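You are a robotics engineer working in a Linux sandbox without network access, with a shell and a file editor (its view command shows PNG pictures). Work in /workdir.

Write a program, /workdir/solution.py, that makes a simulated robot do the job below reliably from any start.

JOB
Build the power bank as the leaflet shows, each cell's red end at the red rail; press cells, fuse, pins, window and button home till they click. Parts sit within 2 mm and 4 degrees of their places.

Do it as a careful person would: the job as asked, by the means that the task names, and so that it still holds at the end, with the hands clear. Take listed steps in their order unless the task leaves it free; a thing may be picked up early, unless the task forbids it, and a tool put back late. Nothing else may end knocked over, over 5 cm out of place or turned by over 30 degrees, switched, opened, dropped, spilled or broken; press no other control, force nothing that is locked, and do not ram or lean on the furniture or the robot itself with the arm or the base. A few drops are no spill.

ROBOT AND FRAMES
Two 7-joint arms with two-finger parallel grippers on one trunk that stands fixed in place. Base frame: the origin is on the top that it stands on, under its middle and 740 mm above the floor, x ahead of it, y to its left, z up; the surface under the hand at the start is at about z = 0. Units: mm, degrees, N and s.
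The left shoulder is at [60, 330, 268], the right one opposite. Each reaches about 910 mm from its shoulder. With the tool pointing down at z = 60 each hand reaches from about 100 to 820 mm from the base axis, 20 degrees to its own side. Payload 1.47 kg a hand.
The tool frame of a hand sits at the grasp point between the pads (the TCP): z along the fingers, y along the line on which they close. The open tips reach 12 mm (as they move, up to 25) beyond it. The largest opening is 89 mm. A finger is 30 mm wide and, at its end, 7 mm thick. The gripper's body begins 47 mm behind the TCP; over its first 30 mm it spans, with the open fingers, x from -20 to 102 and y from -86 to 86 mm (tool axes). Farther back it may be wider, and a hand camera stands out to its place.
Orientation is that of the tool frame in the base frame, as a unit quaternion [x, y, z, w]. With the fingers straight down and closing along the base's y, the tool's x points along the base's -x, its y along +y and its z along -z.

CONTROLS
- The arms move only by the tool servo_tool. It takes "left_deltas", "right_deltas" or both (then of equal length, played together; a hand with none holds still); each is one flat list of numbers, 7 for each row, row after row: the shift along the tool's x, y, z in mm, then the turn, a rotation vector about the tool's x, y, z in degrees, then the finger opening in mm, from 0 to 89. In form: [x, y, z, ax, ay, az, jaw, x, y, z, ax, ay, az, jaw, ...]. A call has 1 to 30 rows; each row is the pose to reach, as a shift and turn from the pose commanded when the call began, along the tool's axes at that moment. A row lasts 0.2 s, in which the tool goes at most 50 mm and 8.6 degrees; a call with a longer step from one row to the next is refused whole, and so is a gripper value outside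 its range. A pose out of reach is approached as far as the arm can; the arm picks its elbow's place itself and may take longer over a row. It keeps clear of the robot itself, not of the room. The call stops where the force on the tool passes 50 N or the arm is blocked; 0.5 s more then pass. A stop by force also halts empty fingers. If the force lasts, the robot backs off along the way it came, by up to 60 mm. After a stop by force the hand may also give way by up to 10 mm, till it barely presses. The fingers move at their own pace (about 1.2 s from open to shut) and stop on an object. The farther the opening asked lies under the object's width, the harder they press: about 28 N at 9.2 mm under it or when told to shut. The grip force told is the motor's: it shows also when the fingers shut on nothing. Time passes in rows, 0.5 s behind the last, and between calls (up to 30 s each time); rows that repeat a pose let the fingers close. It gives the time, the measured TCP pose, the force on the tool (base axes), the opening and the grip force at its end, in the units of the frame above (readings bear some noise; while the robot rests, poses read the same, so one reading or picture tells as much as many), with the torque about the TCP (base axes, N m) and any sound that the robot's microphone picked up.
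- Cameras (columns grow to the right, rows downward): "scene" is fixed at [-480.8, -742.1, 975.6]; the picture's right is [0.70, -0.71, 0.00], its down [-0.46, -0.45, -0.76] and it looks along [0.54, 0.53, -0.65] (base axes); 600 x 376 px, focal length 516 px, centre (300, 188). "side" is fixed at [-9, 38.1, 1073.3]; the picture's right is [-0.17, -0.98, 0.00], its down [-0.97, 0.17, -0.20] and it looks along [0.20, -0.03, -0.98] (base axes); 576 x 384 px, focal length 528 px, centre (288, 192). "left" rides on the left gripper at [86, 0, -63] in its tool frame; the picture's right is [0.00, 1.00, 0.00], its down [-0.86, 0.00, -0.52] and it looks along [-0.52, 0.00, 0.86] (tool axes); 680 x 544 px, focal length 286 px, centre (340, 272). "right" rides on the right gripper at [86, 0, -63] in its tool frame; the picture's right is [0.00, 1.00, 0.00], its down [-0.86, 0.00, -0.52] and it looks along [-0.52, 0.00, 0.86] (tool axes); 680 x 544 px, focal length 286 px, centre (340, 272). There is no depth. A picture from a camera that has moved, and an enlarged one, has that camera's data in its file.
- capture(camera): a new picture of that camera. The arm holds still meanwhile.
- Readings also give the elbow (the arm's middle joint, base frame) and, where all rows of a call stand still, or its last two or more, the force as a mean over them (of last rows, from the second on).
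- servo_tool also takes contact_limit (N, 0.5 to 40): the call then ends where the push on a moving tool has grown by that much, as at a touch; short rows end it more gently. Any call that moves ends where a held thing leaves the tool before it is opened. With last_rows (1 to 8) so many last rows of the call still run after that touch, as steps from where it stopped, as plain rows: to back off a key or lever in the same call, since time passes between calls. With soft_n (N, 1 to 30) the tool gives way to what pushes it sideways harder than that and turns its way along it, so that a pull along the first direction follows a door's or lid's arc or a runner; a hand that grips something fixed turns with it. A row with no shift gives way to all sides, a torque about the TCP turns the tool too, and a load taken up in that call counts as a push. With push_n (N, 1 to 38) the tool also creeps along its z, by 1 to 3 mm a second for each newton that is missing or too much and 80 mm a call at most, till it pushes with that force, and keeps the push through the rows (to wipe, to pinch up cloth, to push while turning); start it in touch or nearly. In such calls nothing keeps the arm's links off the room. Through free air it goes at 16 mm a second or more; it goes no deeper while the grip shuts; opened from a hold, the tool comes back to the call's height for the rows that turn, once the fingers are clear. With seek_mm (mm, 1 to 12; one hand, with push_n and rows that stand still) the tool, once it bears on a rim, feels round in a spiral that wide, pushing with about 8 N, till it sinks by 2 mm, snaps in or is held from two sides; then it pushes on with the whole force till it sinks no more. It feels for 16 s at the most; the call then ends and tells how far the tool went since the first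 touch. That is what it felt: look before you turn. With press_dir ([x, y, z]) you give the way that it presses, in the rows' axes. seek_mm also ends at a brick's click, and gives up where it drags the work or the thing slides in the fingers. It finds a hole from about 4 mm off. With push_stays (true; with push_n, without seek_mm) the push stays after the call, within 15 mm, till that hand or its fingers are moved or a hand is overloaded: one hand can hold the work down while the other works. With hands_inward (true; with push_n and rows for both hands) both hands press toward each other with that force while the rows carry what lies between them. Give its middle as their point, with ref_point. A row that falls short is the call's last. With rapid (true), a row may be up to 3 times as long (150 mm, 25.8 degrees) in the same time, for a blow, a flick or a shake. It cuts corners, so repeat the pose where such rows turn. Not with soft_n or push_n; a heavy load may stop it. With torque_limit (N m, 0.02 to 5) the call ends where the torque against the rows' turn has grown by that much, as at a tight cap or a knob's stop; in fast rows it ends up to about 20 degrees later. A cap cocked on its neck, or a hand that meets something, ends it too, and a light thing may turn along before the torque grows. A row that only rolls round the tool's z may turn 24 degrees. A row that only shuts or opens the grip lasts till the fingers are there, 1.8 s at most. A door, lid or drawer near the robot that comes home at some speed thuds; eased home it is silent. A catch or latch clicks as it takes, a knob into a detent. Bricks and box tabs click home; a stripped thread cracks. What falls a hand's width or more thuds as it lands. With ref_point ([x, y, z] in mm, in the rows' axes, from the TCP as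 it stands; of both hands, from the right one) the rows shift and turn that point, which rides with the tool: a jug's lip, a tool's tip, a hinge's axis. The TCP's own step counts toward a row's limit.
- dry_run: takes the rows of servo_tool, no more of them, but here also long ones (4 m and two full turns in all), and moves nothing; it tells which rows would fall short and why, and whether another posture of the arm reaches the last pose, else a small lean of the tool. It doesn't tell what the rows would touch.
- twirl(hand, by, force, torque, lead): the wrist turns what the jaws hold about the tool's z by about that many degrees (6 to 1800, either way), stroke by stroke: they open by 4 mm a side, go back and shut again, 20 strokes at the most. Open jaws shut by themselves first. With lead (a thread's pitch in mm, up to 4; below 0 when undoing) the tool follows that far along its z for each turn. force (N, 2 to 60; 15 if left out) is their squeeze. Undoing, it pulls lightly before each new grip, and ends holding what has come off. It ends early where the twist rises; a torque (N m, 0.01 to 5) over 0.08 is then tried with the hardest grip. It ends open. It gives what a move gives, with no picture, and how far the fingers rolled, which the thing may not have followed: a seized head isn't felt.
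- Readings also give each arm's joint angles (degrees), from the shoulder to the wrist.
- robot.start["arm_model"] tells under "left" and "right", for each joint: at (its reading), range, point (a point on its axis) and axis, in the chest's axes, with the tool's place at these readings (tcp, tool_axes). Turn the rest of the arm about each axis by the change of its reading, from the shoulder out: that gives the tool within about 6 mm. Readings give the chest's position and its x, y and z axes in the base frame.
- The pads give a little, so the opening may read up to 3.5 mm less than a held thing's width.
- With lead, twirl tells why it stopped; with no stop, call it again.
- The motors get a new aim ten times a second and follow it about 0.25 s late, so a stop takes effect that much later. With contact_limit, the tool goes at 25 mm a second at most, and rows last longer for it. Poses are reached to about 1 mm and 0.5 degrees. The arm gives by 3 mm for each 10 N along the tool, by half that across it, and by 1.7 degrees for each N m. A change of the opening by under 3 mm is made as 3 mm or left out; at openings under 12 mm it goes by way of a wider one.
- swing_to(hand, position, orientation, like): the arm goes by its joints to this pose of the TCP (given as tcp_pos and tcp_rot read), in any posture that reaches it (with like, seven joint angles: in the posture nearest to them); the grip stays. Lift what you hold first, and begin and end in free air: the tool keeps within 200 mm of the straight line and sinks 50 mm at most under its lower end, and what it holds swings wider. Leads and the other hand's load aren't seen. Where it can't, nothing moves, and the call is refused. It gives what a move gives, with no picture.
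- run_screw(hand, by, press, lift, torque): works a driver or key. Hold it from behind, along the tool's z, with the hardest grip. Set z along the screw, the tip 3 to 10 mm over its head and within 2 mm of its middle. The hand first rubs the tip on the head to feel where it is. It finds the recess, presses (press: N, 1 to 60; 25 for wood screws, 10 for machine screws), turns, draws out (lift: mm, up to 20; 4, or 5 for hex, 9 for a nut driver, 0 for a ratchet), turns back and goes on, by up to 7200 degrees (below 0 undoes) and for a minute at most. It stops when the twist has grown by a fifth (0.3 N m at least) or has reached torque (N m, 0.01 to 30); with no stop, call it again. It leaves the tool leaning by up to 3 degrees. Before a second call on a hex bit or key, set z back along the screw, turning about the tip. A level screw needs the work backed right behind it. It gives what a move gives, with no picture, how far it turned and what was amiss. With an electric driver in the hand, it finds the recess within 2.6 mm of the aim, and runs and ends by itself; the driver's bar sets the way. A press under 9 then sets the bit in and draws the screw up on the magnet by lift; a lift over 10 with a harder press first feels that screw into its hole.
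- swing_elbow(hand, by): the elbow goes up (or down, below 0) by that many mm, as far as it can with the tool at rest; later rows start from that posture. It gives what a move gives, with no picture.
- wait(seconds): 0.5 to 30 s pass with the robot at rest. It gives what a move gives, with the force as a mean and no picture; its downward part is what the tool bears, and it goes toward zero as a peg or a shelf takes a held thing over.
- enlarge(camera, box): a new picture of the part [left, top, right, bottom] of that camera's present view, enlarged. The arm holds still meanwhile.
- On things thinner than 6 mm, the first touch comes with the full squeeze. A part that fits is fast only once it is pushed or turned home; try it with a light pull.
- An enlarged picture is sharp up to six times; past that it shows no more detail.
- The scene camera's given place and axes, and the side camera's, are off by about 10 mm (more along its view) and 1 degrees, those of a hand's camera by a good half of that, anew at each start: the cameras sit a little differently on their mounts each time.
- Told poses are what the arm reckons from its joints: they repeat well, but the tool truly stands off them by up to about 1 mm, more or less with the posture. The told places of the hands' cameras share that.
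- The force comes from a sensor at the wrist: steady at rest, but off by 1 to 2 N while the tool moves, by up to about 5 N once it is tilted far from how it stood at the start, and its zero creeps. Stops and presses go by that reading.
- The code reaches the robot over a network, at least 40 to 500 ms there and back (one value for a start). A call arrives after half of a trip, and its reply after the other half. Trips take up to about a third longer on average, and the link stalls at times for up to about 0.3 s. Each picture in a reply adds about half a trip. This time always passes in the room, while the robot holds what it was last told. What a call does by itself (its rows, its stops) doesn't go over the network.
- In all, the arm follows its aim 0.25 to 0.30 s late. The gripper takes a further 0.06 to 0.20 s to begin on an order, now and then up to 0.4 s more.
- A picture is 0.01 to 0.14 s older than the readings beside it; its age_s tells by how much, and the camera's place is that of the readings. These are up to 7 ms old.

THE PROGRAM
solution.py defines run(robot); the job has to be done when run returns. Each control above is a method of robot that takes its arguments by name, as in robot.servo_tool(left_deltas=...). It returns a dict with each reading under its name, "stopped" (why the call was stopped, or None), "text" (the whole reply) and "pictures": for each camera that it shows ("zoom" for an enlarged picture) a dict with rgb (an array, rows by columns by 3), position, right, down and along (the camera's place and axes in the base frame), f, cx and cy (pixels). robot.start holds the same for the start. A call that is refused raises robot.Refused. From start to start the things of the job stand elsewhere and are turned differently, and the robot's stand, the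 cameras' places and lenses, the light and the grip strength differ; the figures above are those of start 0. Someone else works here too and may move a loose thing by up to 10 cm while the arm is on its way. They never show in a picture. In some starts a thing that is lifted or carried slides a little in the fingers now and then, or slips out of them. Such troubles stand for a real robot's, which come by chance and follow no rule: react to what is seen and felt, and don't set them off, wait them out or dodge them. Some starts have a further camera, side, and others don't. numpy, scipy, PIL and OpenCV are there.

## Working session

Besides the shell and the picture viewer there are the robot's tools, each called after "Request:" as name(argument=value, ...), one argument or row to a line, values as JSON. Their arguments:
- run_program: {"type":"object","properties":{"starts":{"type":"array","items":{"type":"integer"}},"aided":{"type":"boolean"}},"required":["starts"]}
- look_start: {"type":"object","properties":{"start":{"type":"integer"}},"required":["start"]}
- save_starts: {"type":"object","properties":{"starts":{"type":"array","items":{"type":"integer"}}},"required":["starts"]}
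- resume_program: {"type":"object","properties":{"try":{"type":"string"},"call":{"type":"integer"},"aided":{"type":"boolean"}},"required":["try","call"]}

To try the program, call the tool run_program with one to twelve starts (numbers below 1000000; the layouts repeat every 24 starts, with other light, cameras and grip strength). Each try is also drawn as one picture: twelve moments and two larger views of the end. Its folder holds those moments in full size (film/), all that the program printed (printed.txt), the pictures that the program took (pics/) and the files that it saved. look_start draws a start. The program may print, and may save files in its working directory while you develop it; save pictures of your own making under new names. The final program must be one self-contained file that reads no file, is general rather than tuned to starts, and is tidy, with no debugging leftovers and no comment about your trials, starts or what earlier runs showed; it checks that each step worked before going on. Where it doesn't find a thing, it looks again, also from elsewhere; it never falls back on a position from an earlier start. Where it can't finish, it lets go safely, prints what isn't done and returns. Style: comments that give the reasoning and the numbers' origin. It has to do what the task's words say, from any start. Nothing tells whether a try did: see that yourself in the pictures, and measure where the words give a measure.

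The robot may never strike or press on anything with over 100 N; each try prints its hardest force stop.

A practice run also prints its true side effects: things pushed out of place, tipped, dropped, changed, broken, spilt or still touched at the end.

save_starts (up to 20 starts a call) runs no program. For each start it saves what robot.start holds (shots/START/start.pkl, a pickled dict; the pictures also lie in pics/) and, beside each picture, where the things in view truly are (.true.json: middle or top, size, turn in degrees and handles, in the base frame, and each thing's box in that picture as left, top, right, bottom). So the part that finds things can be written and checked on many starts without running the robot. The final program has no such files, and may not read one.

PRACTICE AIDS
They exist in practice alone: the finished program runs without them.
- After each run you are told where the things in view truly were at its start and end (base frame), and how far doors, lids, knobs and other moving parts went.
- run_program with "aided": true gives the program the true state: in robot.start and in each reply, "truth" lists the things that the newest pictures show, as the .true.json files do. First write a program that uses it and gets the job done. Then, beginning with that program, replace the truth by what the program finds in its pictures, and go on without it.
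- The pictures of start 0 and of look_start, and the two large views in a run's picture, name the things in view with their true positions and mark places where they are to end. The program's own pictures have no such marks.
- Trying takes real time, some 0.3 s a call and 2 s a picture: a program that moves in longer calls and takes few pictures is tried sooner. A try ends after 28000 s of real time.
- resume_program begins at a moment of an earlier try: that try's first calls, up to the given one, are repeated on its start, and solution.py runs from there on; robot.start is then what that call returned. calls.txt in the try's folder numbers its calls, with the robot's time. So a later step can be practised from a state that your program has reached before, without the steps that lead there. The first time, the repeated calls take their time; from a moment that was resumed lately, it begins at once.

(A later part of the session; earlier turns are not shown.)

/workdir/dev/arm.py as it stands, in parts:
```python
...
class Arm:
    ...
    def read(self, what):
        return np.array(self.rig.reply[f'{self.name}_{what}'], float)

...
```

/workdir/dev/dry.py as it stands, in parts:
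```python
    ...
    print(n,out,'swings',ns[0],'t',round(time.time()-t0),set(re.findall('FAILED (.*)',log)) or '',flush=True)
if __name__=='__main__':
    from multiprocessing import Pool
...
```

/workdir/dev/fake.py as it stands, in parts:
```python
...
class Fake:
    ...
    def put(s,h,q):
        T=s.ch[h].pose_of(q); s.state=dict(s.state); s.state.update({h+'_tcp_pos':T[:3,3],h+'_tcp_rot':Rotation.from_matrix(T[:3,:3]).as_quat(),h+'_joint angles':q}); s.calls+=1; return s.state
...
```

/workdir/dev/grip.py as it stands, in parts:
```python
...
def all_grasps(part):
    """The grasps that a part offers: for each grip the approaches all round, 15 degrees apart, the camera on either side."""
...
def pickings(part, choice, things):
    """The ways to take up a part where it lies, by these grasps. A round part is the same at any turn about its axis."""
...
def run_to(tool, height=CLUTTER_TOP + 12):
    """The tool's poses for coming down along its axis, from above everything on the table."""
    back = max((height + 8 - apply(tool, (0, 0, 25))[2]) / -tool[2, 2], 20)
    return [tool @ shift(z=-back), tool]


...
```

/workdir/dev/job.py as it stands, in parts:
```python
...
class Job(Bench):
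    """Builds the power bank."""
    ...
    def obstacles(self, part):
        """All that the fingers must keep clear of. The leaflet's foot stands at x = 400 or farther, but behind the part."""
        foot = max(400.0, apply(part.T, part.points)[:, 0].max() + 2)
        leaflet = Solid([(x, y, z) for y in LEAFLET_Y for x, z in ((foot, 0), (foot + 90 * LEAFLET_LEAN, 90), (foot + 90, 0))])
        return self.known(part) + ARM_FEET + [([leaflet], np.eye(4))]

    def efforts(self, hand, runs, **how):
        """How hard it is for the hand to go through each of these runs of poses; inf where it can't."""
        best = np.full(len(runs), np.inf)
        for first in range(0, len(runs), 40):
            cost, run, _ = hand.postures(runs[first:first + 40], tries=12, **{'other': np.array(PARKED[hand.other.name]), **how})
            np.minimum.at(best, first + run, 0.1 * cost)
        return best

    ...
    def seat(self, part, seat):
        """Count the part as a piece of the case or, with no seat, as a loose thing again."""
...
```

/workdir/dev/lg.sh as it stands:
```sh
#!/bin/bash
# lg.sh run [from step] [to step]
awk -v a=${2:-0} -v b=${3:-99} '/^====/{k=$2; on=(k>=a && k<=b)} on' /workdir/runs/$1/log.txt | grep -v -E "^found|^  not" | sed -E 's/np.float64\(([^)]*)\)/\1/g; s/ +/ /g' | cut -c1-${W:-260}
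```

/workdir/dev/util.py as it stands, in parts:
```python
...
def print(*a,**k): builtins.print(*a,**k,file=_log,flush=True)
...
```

```bash
cd /workdir/dev; cat > sm.py <<'E'
# sm.py run... : one line a step
import sys,re,glob
for run in [d for a in sys.argv[1:] for d in sorted(glob.glob(f'/workdir/runs/{a}*'))]:
    log=re.sub(r'np.float64\(([^)]*)\)',r'\1',open(run+'/log.txt').read()); print('#',run.split('/')[-1], re.findall(r'FAILED.*',log.split('==== ')[0]) or '')
    for b in log.split('==== ')[1:]:
        h=b.split(); o=f'{h[0]} {h[1][:3]} c{h[3]}:'; mx=0; n=0
        for l in b.splitlines()[1:]:
            w=l.split(); f=[float(x) for x in re.findall(r'-?\d+\.\d*',l)]
            if not w: continue
            if w[0]=='push': mx=max(mx,f[5]); n+=1; last=f; continue
            if n: o+=f' ({n}:{mx:.0f}N z{last[2]:.1f}'+(f' xy{max(abs(last[0]),abs(last[1])):.0f}' if max(abs(last[0]),abs(last[1]))>1.5 else '')+')'; n=mx=0
            if w[0]=='inspect': o+=f' i{f[0]*100:.0f}'
            elif w[0]=='plan': o+=' '+re.findall(r"'(.)",l)[0].upper()+f'{f[0]:.0f}'
            elif w[0]=='hover' and f[0]<.7: o+=f' hov{f[0]*100:.0f}'
            elif w[0]=='proceed' and w[1]!='install': o+=' '+w[1].upper()
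            elif w[0]=='hold' and (f[0]<.55 or f[4]>f[0]+.06): o+=f' hold{f[0]*100:.0f}/{f[4]*100:.0f}[{f[5]:.0f},{f[6]:.0f},{f[7]:.0f}]{w[-1]}'
            elif w[0]=='case' and (f[0]<.55 or max(abs(f[1]),abs(f[2]))>2.5): o+=f' case{f[0]*100:.0f}[{f[1]:.0f},{f[2]:.0f}]'
            elif w[0]=='set': o+=f' o{f[-1]:.1f}'
            elif w[0]=='home' and f[0]<.72: o+=f' home{f[0]*100:.0f}{w[-1]}'
            elif w[0]=='!!': o+=' *' if "['heard: snap'] None" in l else ' !!'+l[6:150]
            elif w[0] in('FAILED','SLID','gone','Traceback','SWING','MEMORY'): o+=' <'+l[:60].strip()+'>' if w[0]!='SWING' else ''
        print(o[:int(__import__('os').environ.get('W',420))])
E
python3 sm.py 026
```

```text
# 026_start3 
0 boa c75: i80 R27 (1:0N z0.0) o3.5
1 tor c102: i71 L43 (1:0N z0.5) o4.0
2 fus c131: i102 R58 HAND_OVER <FAILED swing_to was refused: it found no way there; nothing> <FAILED swing_to was refused: it found no way there; nothing> <FAILED swing_to was refused: it found no way there; nothing> <FAILED swing_to was refused: it found no way there; nothing> <FAILED swing_to was refused: it found no way there; nothing> hold69/77[2,-3,-4]p060 (3:8N z0.7) o3.7 (6:11N z7.0) * (1:7N z2.5)
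3 cel c341: i82 L20 o6.8 (6:8N z5.0) * (1:8N z3.2)
4 cel c382: i88 L22 o6.8 (6:9N z5.0) * (1:7N z3.1)
5 cel c423: i78 L69 hov60 PUT_DOWN i93 L25 o6.7 (6:10N z4.1) * (1:8N z2.9)
6 cel c485: i90 L21 o6.6 (6:9N z4.2) * (1:8N z2.6)
7 cel c525: i97 L18 o6.8 (7:9N z4.3) * (1:8N z2.6)
8 cel c567: i85 L14 o6.2 (6:9N z4.6) * (1:7N z3.1)
9 pad c607: i96 R57 hold58/80[-2,-0,6]p113 <SLID the pad has slid in the fingers> hold61/70[1,10,-7]p115 o-0.5 home64p116
10 pad c637: i100 L18 hold69/88[1,3,-2]p120 <SLID the pad has slid in the fingers> o-0.6
11 lid c675: home65p125 i90 R14 (2:7N z1.1) o0.1
12 pin c708: i98 <FAILED no hand can get at the pin> i98 L108 PUT_DOWN i102 R121 PUT_DOWN i99 R177 PUT_DOWN i96 R243 <FAILED no way for the right arm> i100 L39 HAND_OVER <FAILED swing_to was refused: it found no way there; nothing> hold70/88[3,-5,-2]p166 <SLID the pin has slid in the fingers> PUT_DOWN i100 L40 HAND_OVER hold71/89[3,-4,-1]p174 <SLID the pin has slid in the fingers> PUT_DOWN i101 R41 HAND_OVER hold53/5
13 pin c1016: i99 R96 <FAILED no way for the right arm> i101 R42 HAND_OVER hold81/88[2,-2,-1]p200 (11:13N z1.7) o0.8 (5:10N z3.6) * (1:9N z2.5)
14 pin c1122: i102 R41 HAND_OVER hold54/50[-1,-2,17]p206 <FAILED the pin met something over the case> (8:12N z3.0) o2.0 (7:14N z5.7) * (1:10N z2.2)
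15 pin c1224: i97 <FAILED no hand can get at the pin> i96 <FAILED no hand can get at the pin> i99 <FAILED no hand can get at the pin> i99 <FAILED no hand can get at the pin> i99 <FAILED no hand can get at the pin> i99 <FAILED no hand can get at the pin> i99 <FAILED no hand can get at the pin> <Traceback (most recent call last):>
# 026_start9 
0 boa c71: i79 L20 <FAILED the left hand missed the board> <gone board [232.54 195.25  11.35]> i72 L17 (2:2N z-1.6) o1.9
1 tor c135: i92 L27 (1:0N z0.1) o3.6
2 fus c160: i91 L16 (5:10N z0.4) o3.4 (6:11N z5.4) * (1:9N z2.3)
3 cel c205: i83 L22 o6.2 (5:10N z4.6) * (1:8N z2.9)
4 cel c247: i96 L16 o6.5 (6:8N z4.2) * (1:7N z2.7)
5 cel c288: i90 L16 o6.8 (6:8N z4.4) * (1:7N z2.7)
6 cel c328: i94 L20 o6.8 (6:8N z3.5) * (1:8N z2.2)
7 cel c370: i93 L19 <FAILED the fingers met something at the cell> i95 L17 o6.8 (7:10N z4.0) * (1:8N z2.9)
8 cel c450: i92 L18 o6.6 (6:9N z4.6) * (1:8N z3.1)
9 pad c490: i98 L20 hold77/88[-2,4,-3]p100 hold81/92[-2,4,-4]p101 o1.2
10 pad c525: i97 L50 <FAILED swing_to was refused: it found no way there; nothing> i98 L54 o1.5
11 lid c599: home69p116 i92 R10 (2:5N z1.1) o0.1
12 pin c633: i98 R84 PUT_DOWN i96 L59 HAND_OVER hold79/87[3,-2,-2]p134 case50[-0,-0] (7:11N z3.2) o2.2 (6:12N z3.3) * (1:9N z1.4)
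13 pin c722: i91 L69 PUT_DOWN i102 L125 <FAILED the fingers met something at the pin> i100 R40 HAND_OVER hold74/89[2,-3,-1]p155 <SLID the pin has slid in the fingers> (7:12N z1.7) o3.8 case77[-0,3] (5:11N z3.7) * (1:9N z2.8)
14 pin c858: i100 R41 HAND_OVER !!876 servo_tool ['heard: thud'] stopped in row 8 (right hand): the held thing left the tool; the commanded pose is now the measured one <FAILED the right arm was stopped on its way: stopped in row> i98 R76 PUT_DOWN hold60/66[-1,1,15]p170 i101 R39 !!945 servo_tool [] stopped in row 3 (right hand): the held thing left the tool; the commanded pose is now the measured one HAND_OVER <FAILE
15 pin c1046: i102 R40 HAND_OVER <FAILED swing_to was refused: it found no way there; nothing> (8:12N z2.3) o1.2 case88[-1,3] (6:12N z5.7) * (1:9N z3.3)
16 win c1144: i94 L14 (6:14N z2.1) * (1:17N z1.3) o0.3
17 but c1175: i89 L12 (4:8N z2.5) * (1:10N z1.3) o0.3
18 end c1207:
```

```bash
cd /workdir/dev; W=200 ./lg.sh 026_start9 14 14 | grep -v -E "push|ease|^settle|^plan|^approach" | head -50; grep -h -m3 "refused" ../runs/026_start3/log.txt; grep -B3 -A1 -m2 -i "refus\|no way" ../runs/026_start3/calls.txt | cut -c1-330; tail -3 ../runs/026_start3/calls.txt | cut -c1-300
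```

```text
==== 14 pin call 858 clock 1259 real 755 cpu 147 rss 262
inspect pin 1.0 [ 309.87 -148.9 8.07] [ 309.98 -149.14 6.77] tilt 90.0
hover pin 0.93 [-0.52 -0.42 -0.16 0.02 -0.02 -0.07] local [-18.95 0. 19.37] lean 0.0
closed #872 1285.7 right [299.1, -166.3, 25.3] F [1.4, 0.0, -1.0] gap 4.8 24.5 
proceed hand_over 21.9
 !! 876 servo_tool ['heard: thud'] stopped in row 8 (right hand): the held thing left the tool; the commanded pose is now the measured one
FAILED the right arm was stopped on its way: stopped in row 8 (right hand): the held thing left the tool; the commanded pose is now the measured one
inspect pin 0.98 [132.86 225.02 6.59] [132.37 224.91 6.89] tilt 90.0
SWING OFF left [ 30. -2. -26. 131. 43. 76. 140.] [ 8.4 0.4 -8.3 -0.3 -0.4 -0.3 0.6]
hover pin 0.92 [ 0.36 0.06 -0.22 -0.13 -0.03 -0.01] local [12.91 0. 19.71] lean 30.0
closed #920 1351.2 right [132.5, 226.3, 29.7] F [1.7, -0.4, -1.4] gap 13.6 25.8 
proceed put_down 50.0
put down pin [330. -70. 2.] [9.19] [0.]
hold pin 0.6 [-0.3 -0.18 -0.19] or 0.66 [-1.08 0.53 14.69] gap 13.6 p170
let go #926 1364.2 right [331.0, -72.3, 29.6] F [1.0, 0.4, -0.2] gap 19.2 0.0 
inspect pin 1.01 [ 301.54 -140.95 8.02] [ 302.64 -140.05 6.84] tilt 90.0
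hover pin 0.93 [-0.61 -0.48 0.23 -0.05 0.01 -0.16] local [-18.95 0. 19.37] lean 0.0
closed #943 1396.8 right [303.8, -119.8, 24.9] F [1.1, 0.6, 1.2] gap 4.8 24.1 
 !! 945 servo_tool [] stopped in row 3 (right hand): the held thing left the tool; the commanded pose is now the measured one
proceed hand_over 21.9
FAILED the pin has slipped out
inspect pin 1.01 [330.98 -70.77 6.87] [332.94 -70.12 6.82] tilt 90.0
hover pin 0.93 [-0.02 -0.62 0.05 -0.02 -0. -0.06] local [-18.95 0. 19.37] lean 0.0
closed #990 1460.9 right [333.2, -51.6, 25.5] F [1.3, 0.0, -1.3] gap 4.8 24.1 
proceed hand_over 21.9
hold pin 0.73 [-0.02 -0.05 -0.04] or 0.73 [-9.62 6.66 -9.83] gap 4.8 p182
meet 0.69 [-0.11 -1.45 -4.66 0.01 -0.34 0.1 ]
meet 0.73 [ 0.34 -1.04 -4.84 0.03 -0.69 0.22]
meet part 0.93 [-0. 0.34 0.83 0.06 0.11 -0.1 ]
closed #1003 1482.9 left [330.1, 26.0, 198.8] F [0.6, 0.7, 0.3] gap 13.6 25.7 
given #1005 1485.3 left [330.1, 26.0, 198.7] F [1.0, 0.7, 0.4] gap 13.6 25.9 
proceed install 5.0
hold pin 0.86 [-0.12 -0.45 0.55] or 0.85 [-0.13 -0.44 1.4 ] gap 13.6 p185
case 0.85 [-0.43 -0.57 0.53 0.55] p185
hold pin 0.83 [ 0.14 -0.17 -0.03] or 0.86 [ 0.64 -0.78 -0.37] gap 13.6 p186
case near 0.73 [-0.15 -0.28 -0.08 0. ] p186
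set pin nudge (0, 0) drop 0.0 over [0.19 0.15 0.94]
let go #1027 1512.5 left [185.9, -166.4, 42.9] F [0.2, 0.5, 0.2] gap 19.2 0.1 
case 0.83 [ 0.19 2.62 -0.1 -0.47] p187
home pin 0.92 [ 0.39 -0.08 2.38 0.29 0.27 0.02] p187
 !! 1040 servo_tool ['heard: snap'] None
case 0.72 [ 0.29 1.3 -0.62 -0.54] p188
home pin 0.88 [ 0.15 0.01 -0.13 -0.24 -0.15 0.02] p188
FAILED swing_to was refused: it found no way there; nothing moved
FAILED swing_to was refused: it found no way there; nothing moved
FAILED swing_to was refused: it found no way there; nothing moved
1404 2038.7 s swing_to
1405 2040.0 s servo_tool
1406 2040.2 s enlarge
```

```bash
cd /workdir/dev; python3 - <<'E'
import cv2,glob,numpy as np
fs=[glob.glob(f'/workdir/runs/026_start{r}/p{n}*.png')[0] for r,n in((3,'060'),(3,113),(3,115),(3,120),(3,166),(3,174),(3,200),(3,206),(9,100),(9,134),(9,155),(9,170))]
W=np.zeros((3*272,4*340,3),np.uint8)
for k,f in enumerate(fs):
    im=cv2.resize(cv2.imread(f),(340,272),interpolation=cv2.INTER_AREA); cv2.putText(im,f[-22:-4],(3,12),0,.45,(0,255,255),1); W[k//4*272:k//4*272+272,k%4*340:k%4*340+340]=im
cv2.imwrite('/tmp/a.png',W)
E
```

```text
(no output)
```

View /tmp/a.png

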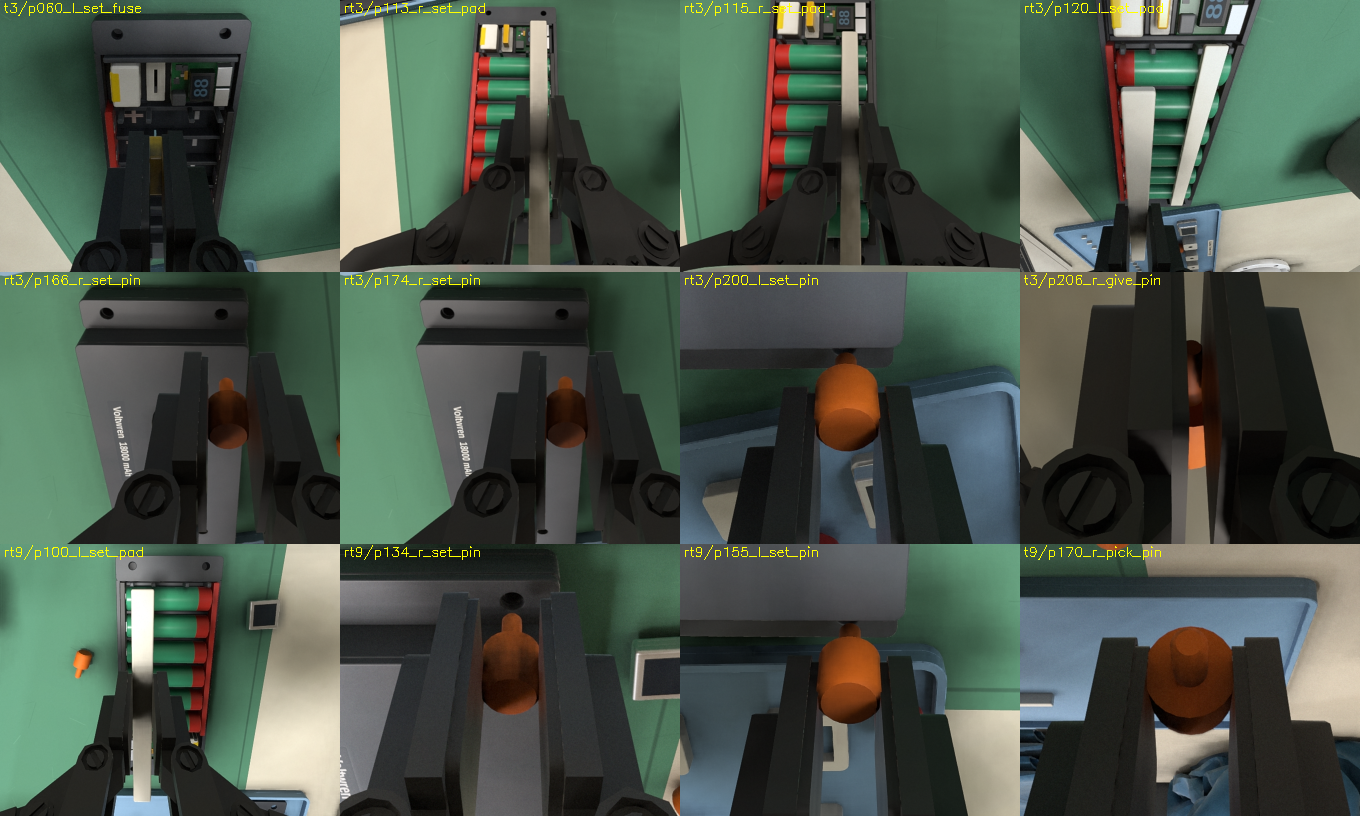

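```bash
cd /workdir/dev; cat > /tmp/d1.py <<'E'
import sys; sys.path.insert(0,'/workdir/dev')
from fake import *
import job, pickle
from job import *
np.set_printoptions(precision=1,suppress=True,linewidth=200)
def load(run,k,n):
    ck=pickle.load(open(f'/workdir/runs/{run}/ck{k}.pkl','rb'))
    J=Job(Fake(n))
    for name,s in ck['seats']: J.seat(next(t for t in J.things if t.name==name),s)
    rest=list(J.things)
    for name,T in ck['things']: t=next(t for t in rest if t.name==name); rest.remove(t); t.put(T)
    return J
if __name__=='__main__':
  J=load('026_start3',15,3)
  part=next(t for t in J.things if t.name=='pin'); print(part.place,part.T[:3,2])
  picks=pickings(part,all_grasps(part),J.obstacles(part)); print(len(picks))
  for p in sorted(picks,key=lambda p:p.costs.min())[:12]:
    T=p.tools[p.costs.argmin()]; print(p.grasps.width,round(p.costs.min(),1),T[:3,2],T[:3,0],[J.efforts(h,[run_to(T)]) for h in J.rig.arms])
E
OMP_NUM_THREADS=1 timeout 200 python3 /tmp/d1.py; ls ../runs/026_start3/*look_pin.png | tail -2; python3 - <<'E'
import cv2,glob,numpy as np
fs=sorted(glob.glob('/workdir/runs/026_start3/*look_pin.png'))[-2:]+sorted(glob.glob('/workdir/runs/026_start3/*sur.png'))[-2:-1]
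cv2.imwrite('/tmp/a.png',np.hstack([cv2.resize(cv2.imread(f),(453,362),interpolation=cv2.INTER_AREA) for f in fs]))
E
```

```text
[148.9 297.4  11. ] [ 1.   0.3 -0. ]
5
25.05 26.0 [-0.1  0.5 -0.9] [ 0.2 -0.8 -0.5] [array([inf]), array([inf])]
25.05 26.0 [-0.1  0.5 -0.9] [-0.2  0.8  0.5] [array([inf]), array([inf])]
25.05 29.7 [-0.2  0.7 -0.7] [-0.2  0.7  0.7] [array([inf]), array([inf])]
25.05 44.5 [-0.1  0.3 -1. ] [ 0.2 -0.9 -0.3] [array([inf]), array([inf])]
25.05 44.5 [-0.1  0.3 -1. ] [-0.2  0.9  0.3] [array([inf]), array([inf])]
../runs/026_start3/p254_l_look_pin.png
../runs/026_start3/p255_l_look_pin.png
```

View /tmp/a.png

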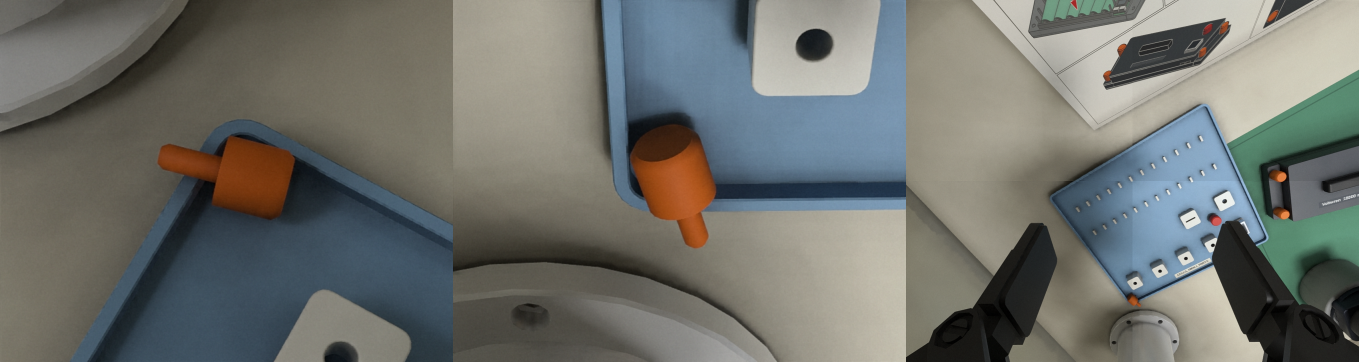

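```bash
cd /workdir/dev; wc -l *.py; cat kin.py
```

```text
   353 arm.py
    45 ba.py
    24 ba2.py
    37 base.py
     7 build.py
    31 col.py
    21 drift.py
    35 drive.py
    44 dry.py
    51 dv.py
     8 ed.py
   114 eye.py
    26 fake.py
   239 find.py
    11 geo.py
   179 grip.py
   484 job.py
   163 kin.py
    22 m2.py
    11 m3.py
    24 m4.py
     6 m5.py
    37 m6.py
    15 m7.py
    20 m8.py
    25 m9.py
    24 m_case.py
    42 m_fing.py
    19 m_joint.py
    36 m_parts.py
    56 meas.py
    12 mk.py
     8 mo.py
    12 mont.py
    38 ov.py
    15 park.py
    87 shapes.py
    22 sm.py
    14 t1.py
    17 t2.py
    23 tf.py
    18 tg.py
    16 util.py
    13 vf.py
   369 vis.py
    39 x1.py
    33 x2.py
    25 x3.py
  2970 total
import numpy as np
import cv2
from scipy.spatial.transform import Rotation

EX, EY, EZ = np.eye(3)


def unit(v):
    v = np.asarray(v, float)
    return v / np.maximum(np.linalg.norm(v, axis=-1, keepdims=True), 1e-12)


def turn(axis, degrees):
    return Rotation.from_rotvec(unit(axis) * np.radians(degrees)).as_matrix()


def pose(R=None, p=(0, 0, 0)):
    T = np.eye(4)
    if R is not None:
        T[:3, :3] = R
    T[:3, 3] = p
    return T


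def shift(x=0.0, y=0.0, z=0.0):
    return pose(None, (x, y, z))


def spin(axis, degrees):
    return pose(turn(axis, degrees))


def inv(T):
    return pose(T[:3, :3].T, -T[:3, :3].T @ T[:3, 3])


def apply(T, points):
    return np.asarray(points, float) @ T[:3, :3].T + T[:3, 3]


def around(points, margin):
    """The points, each moved by this margin to all six sides."""
    return np.vstack([points + d for d in margin * np.vstack([np.eye(3), -np.eye(3)])])


def frame(x, z, p=(0, 0, 0)):
    """The pose with that z axis and an x axis as near to x as can be."""
    z = unit(z)
    y = unit(np.cross(z, x))
    return pose(np.column_stack([np.cross(y, z), y, z]), p)


def down(yaw=0.0, tilt=0.0):
    """Tool axes with the fingers down. At yaw 0 the camera is on the robot's side; a tilt above 0 raises it."""
    return turn(EZ, yaw) @ np.diag([-1.0, 1.0, -1.0]) @ turn(EY, tilt)


def between(A, B, share):
    """The pose that far along the straight way from A to B."""
    twist = Rotation.from_matrix(A[:3, :3].T @ B[:3, :3]).as_rotvec()
    return pose(A[:3, :3] @ Rotation.from_rotvec(twist * share).as_matrix(), A[:3, 3] + (B[:3, 3] - A[:3, 3]) * share)


def distance(A, B):
    return float(np.linalg.norm(A[:3, 3] - B[:3, 3]))


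def angle_between(Ra, Rb):
    return np.degrees(np.arccos(np.clip((np.trace(Ra[:3, :3].T @ Rb[:3, :3]) - 1) / 2, -1, 1)))


class Chain:
    """One arm's kinematics from robot.start['arm_model'], for many postures at once."""

    def __init__(self, start, name):
        model = start['arm_model'][name]
        chest = np.array(start['chest position'], float)
        self.side = 1.0 if name == 'left' else -1.0
        self.at = np.array(model['at'], float)
        self.low, self.high = np.array(model['range'], float).T
        self.points = np.array(model['point'], float) + chest
        self.axes = unit(model['axis'])
        self.tcp = np.array(model['tcp'], float) + chest
        self.tool = Rotation.from_matrix(np.array(model['tool_axes'], float).T).as_matrix()
        self.skew = np.array([np.cross(np.eye(3), a) for a in self.axes])

    def forward(self, Q):
        Q = np.atleast_2d(Q)
        angle = np.radians(Q - self.at)
        R = np.tile(np.eye(3), (len(Q), 1, 1))
        t = np.zeros((len(Q), 3))
        P, A = np.empty((2, len(Q), 7, 3))
        for i in range(7):
            P[:, i], A[:, i] = R @ self.points[i] + t, R @ self.axes[i]
            K, a = self.skew[i], angle[:, i, None, None]
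            R = R @ (np.eye(3) + np.sin(a) * K + (1 - np.cos(a)) * (K @ K))
            t = P[:, i] - R @ self.points[i]
        return P, A, R @ self.tcp + t, R @ self.tool

    def pose_of(self, q):
        _, _, p, R = self.forward(q)
        return pose(R[0], p[0])

    def solve(self, T, seeds, rounds=40, margin=4.0):
        """Damped least squares from each seed; returns the postures and which of them reach T (one pose or one each)."""
        Q = np.array(np.atleast_2d(seeds), float)
        T = np.broadcast_to(T, (len(Q), 4, 4))
        for _ in range(rounds):
            P, A, p, R = self.forward(Q)
            twist = Rotation.from_matrix(T[:, :3, :3] @ R.transpose(0, 2, 1)).as_rotvec()
            error = np.hstack([T[:, :3, 3] - p, 200 * twist])       # 200 mm weigh as much as a radian
            size = np.linalg.norm(error, axis=1)
            if size.max() < 0.3:
                break
            J = np.concatenate([np.cross(A, p[:, None] - P), 200 * A], axis=2).transpose(0, 2, 1)
            for _ in range(2):                                      # a joint at its limit is left out
                step = (J.transpose(0, 2, 1) @ np.linalg.solve(J @ J.transpose(0, 2, 1) + 60 * np.eye(6), error[..., None]))[..., 0]
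                held = ((Q <= self.low + margin) & (step < 0)) | ((Q >= self.high - margin) & (step > 0))
                if not held.any():
                    break
                J = J * ~held[:, None, :]
            step = np.degrees(step)
            step *= np.minimum(1, 25 / np.maximum(np.abs(step).max(axis=1, keepdims=True), 1e-9))
            Q = np.clip(Q + step, self.low + margin, self.high - margin)
        return Q, size < 1.0

    def spheres(self, Q, gap=89.0, load=()):
        """Centres (postures, spheres, 3) and radii of spheres that cover the arm and its load, and each one's link."""
        P, A, p, R = self.forward(Q)
        shoulder, elbow, wrist, flange = P[:, 1], P[:, 3], P[:, 4], P[:, 6]
        up = unit(P[:, 2] - shoulder)
        fore = A[:, 4] * np.sign(np.sum(A[:, 4] * (wrist - elbow), axis=1, keepdims=True))
        knee = wrist - 342.5 * fore
        s2, s4, s6 = -self.side * A[:, 1], self.side * A[:, 3], self.side * A[:, 5]
        x, y, z = R[:, :, 0], R[:, :, 1], R[:, :, 2]
        wide = 22 + gap / 2
        links = [(0, shoulder * (1, 1, 0.1), shoulder, 52, 6),
                 (1, shoulder + 50 * s2, shoulder + 100 * s2, 50, 2),
                 (1, shoulder + 100 * s2 + 45 * up, shoulder + 90 * s2 + 100 * up, 52, 2),
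                 (2, shoulder + 45 * s2 + 130 * up, shoulder + 160 * up, 48, 2),
                 (2, shoulder + 210 * up, P[:, 2], 47, 3),
                 (3, elbow, elbow + 90 * s4, 45, 3),
                 (3, (elbow + knee) / 2 + 90 * s4 + 25 * fore, knee + 85 * s4 + 85 * fore, 45, 3),
                 (4, knee + 40 * s4 + 105 * fore, knee + 115 * fore, 46, 2),
                 (4, knee + 150 * fore, knee + 190 * fore, 44, 2),
                 (5, wrist + 45 * s6 - 115 * fore, wrist + 85 * s6 - 60 * fore, 32, 2),
                 (5, wrist + 75 * s6, wrist - 10 * s6, 43, 3),
                 (6, (wrist + flange) / 2 - 50 * z, flange - 125 * z, 44, 2),
                 (6, flange - 85 * z, flange, 43, 3),
                 (7, p - 115 * z, p - 90 * z, 42, 2),
                 (7, p - 100 * z - 35 * x, p - 100 * z + 55 * x, 24, 2),
                 (7, p - 63 * z + 86 * x, p - 63 * z + 86 * x, 24, 1),
                 (7, p - 55 * z - wide * y, p - 55 * z + wide * y, 24, 3),
                 (8, p - 20 * z - (wide - 10) * y, p - 20 * z + (wide - 10) * y, 22, 2),
                 (8, p + 8 * z - (wide - 18) * y, p + 8 * z + (wide - 18) * y, 17, 2)]
        links += [(8, p + R @ centre, p + R @ centre, radius, 1) for centre, radius in load]
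        centres, radii, link = [], [], []
        for k, a, b, r, n in links:
            for t in np.linspace(0, 1, n):
                centres.append(a + (b - a) * t)
                radii.append(r)
                link.append(k)
        return np.stack(centres, axis=1), np.array(radii, float), np.array(link)
```

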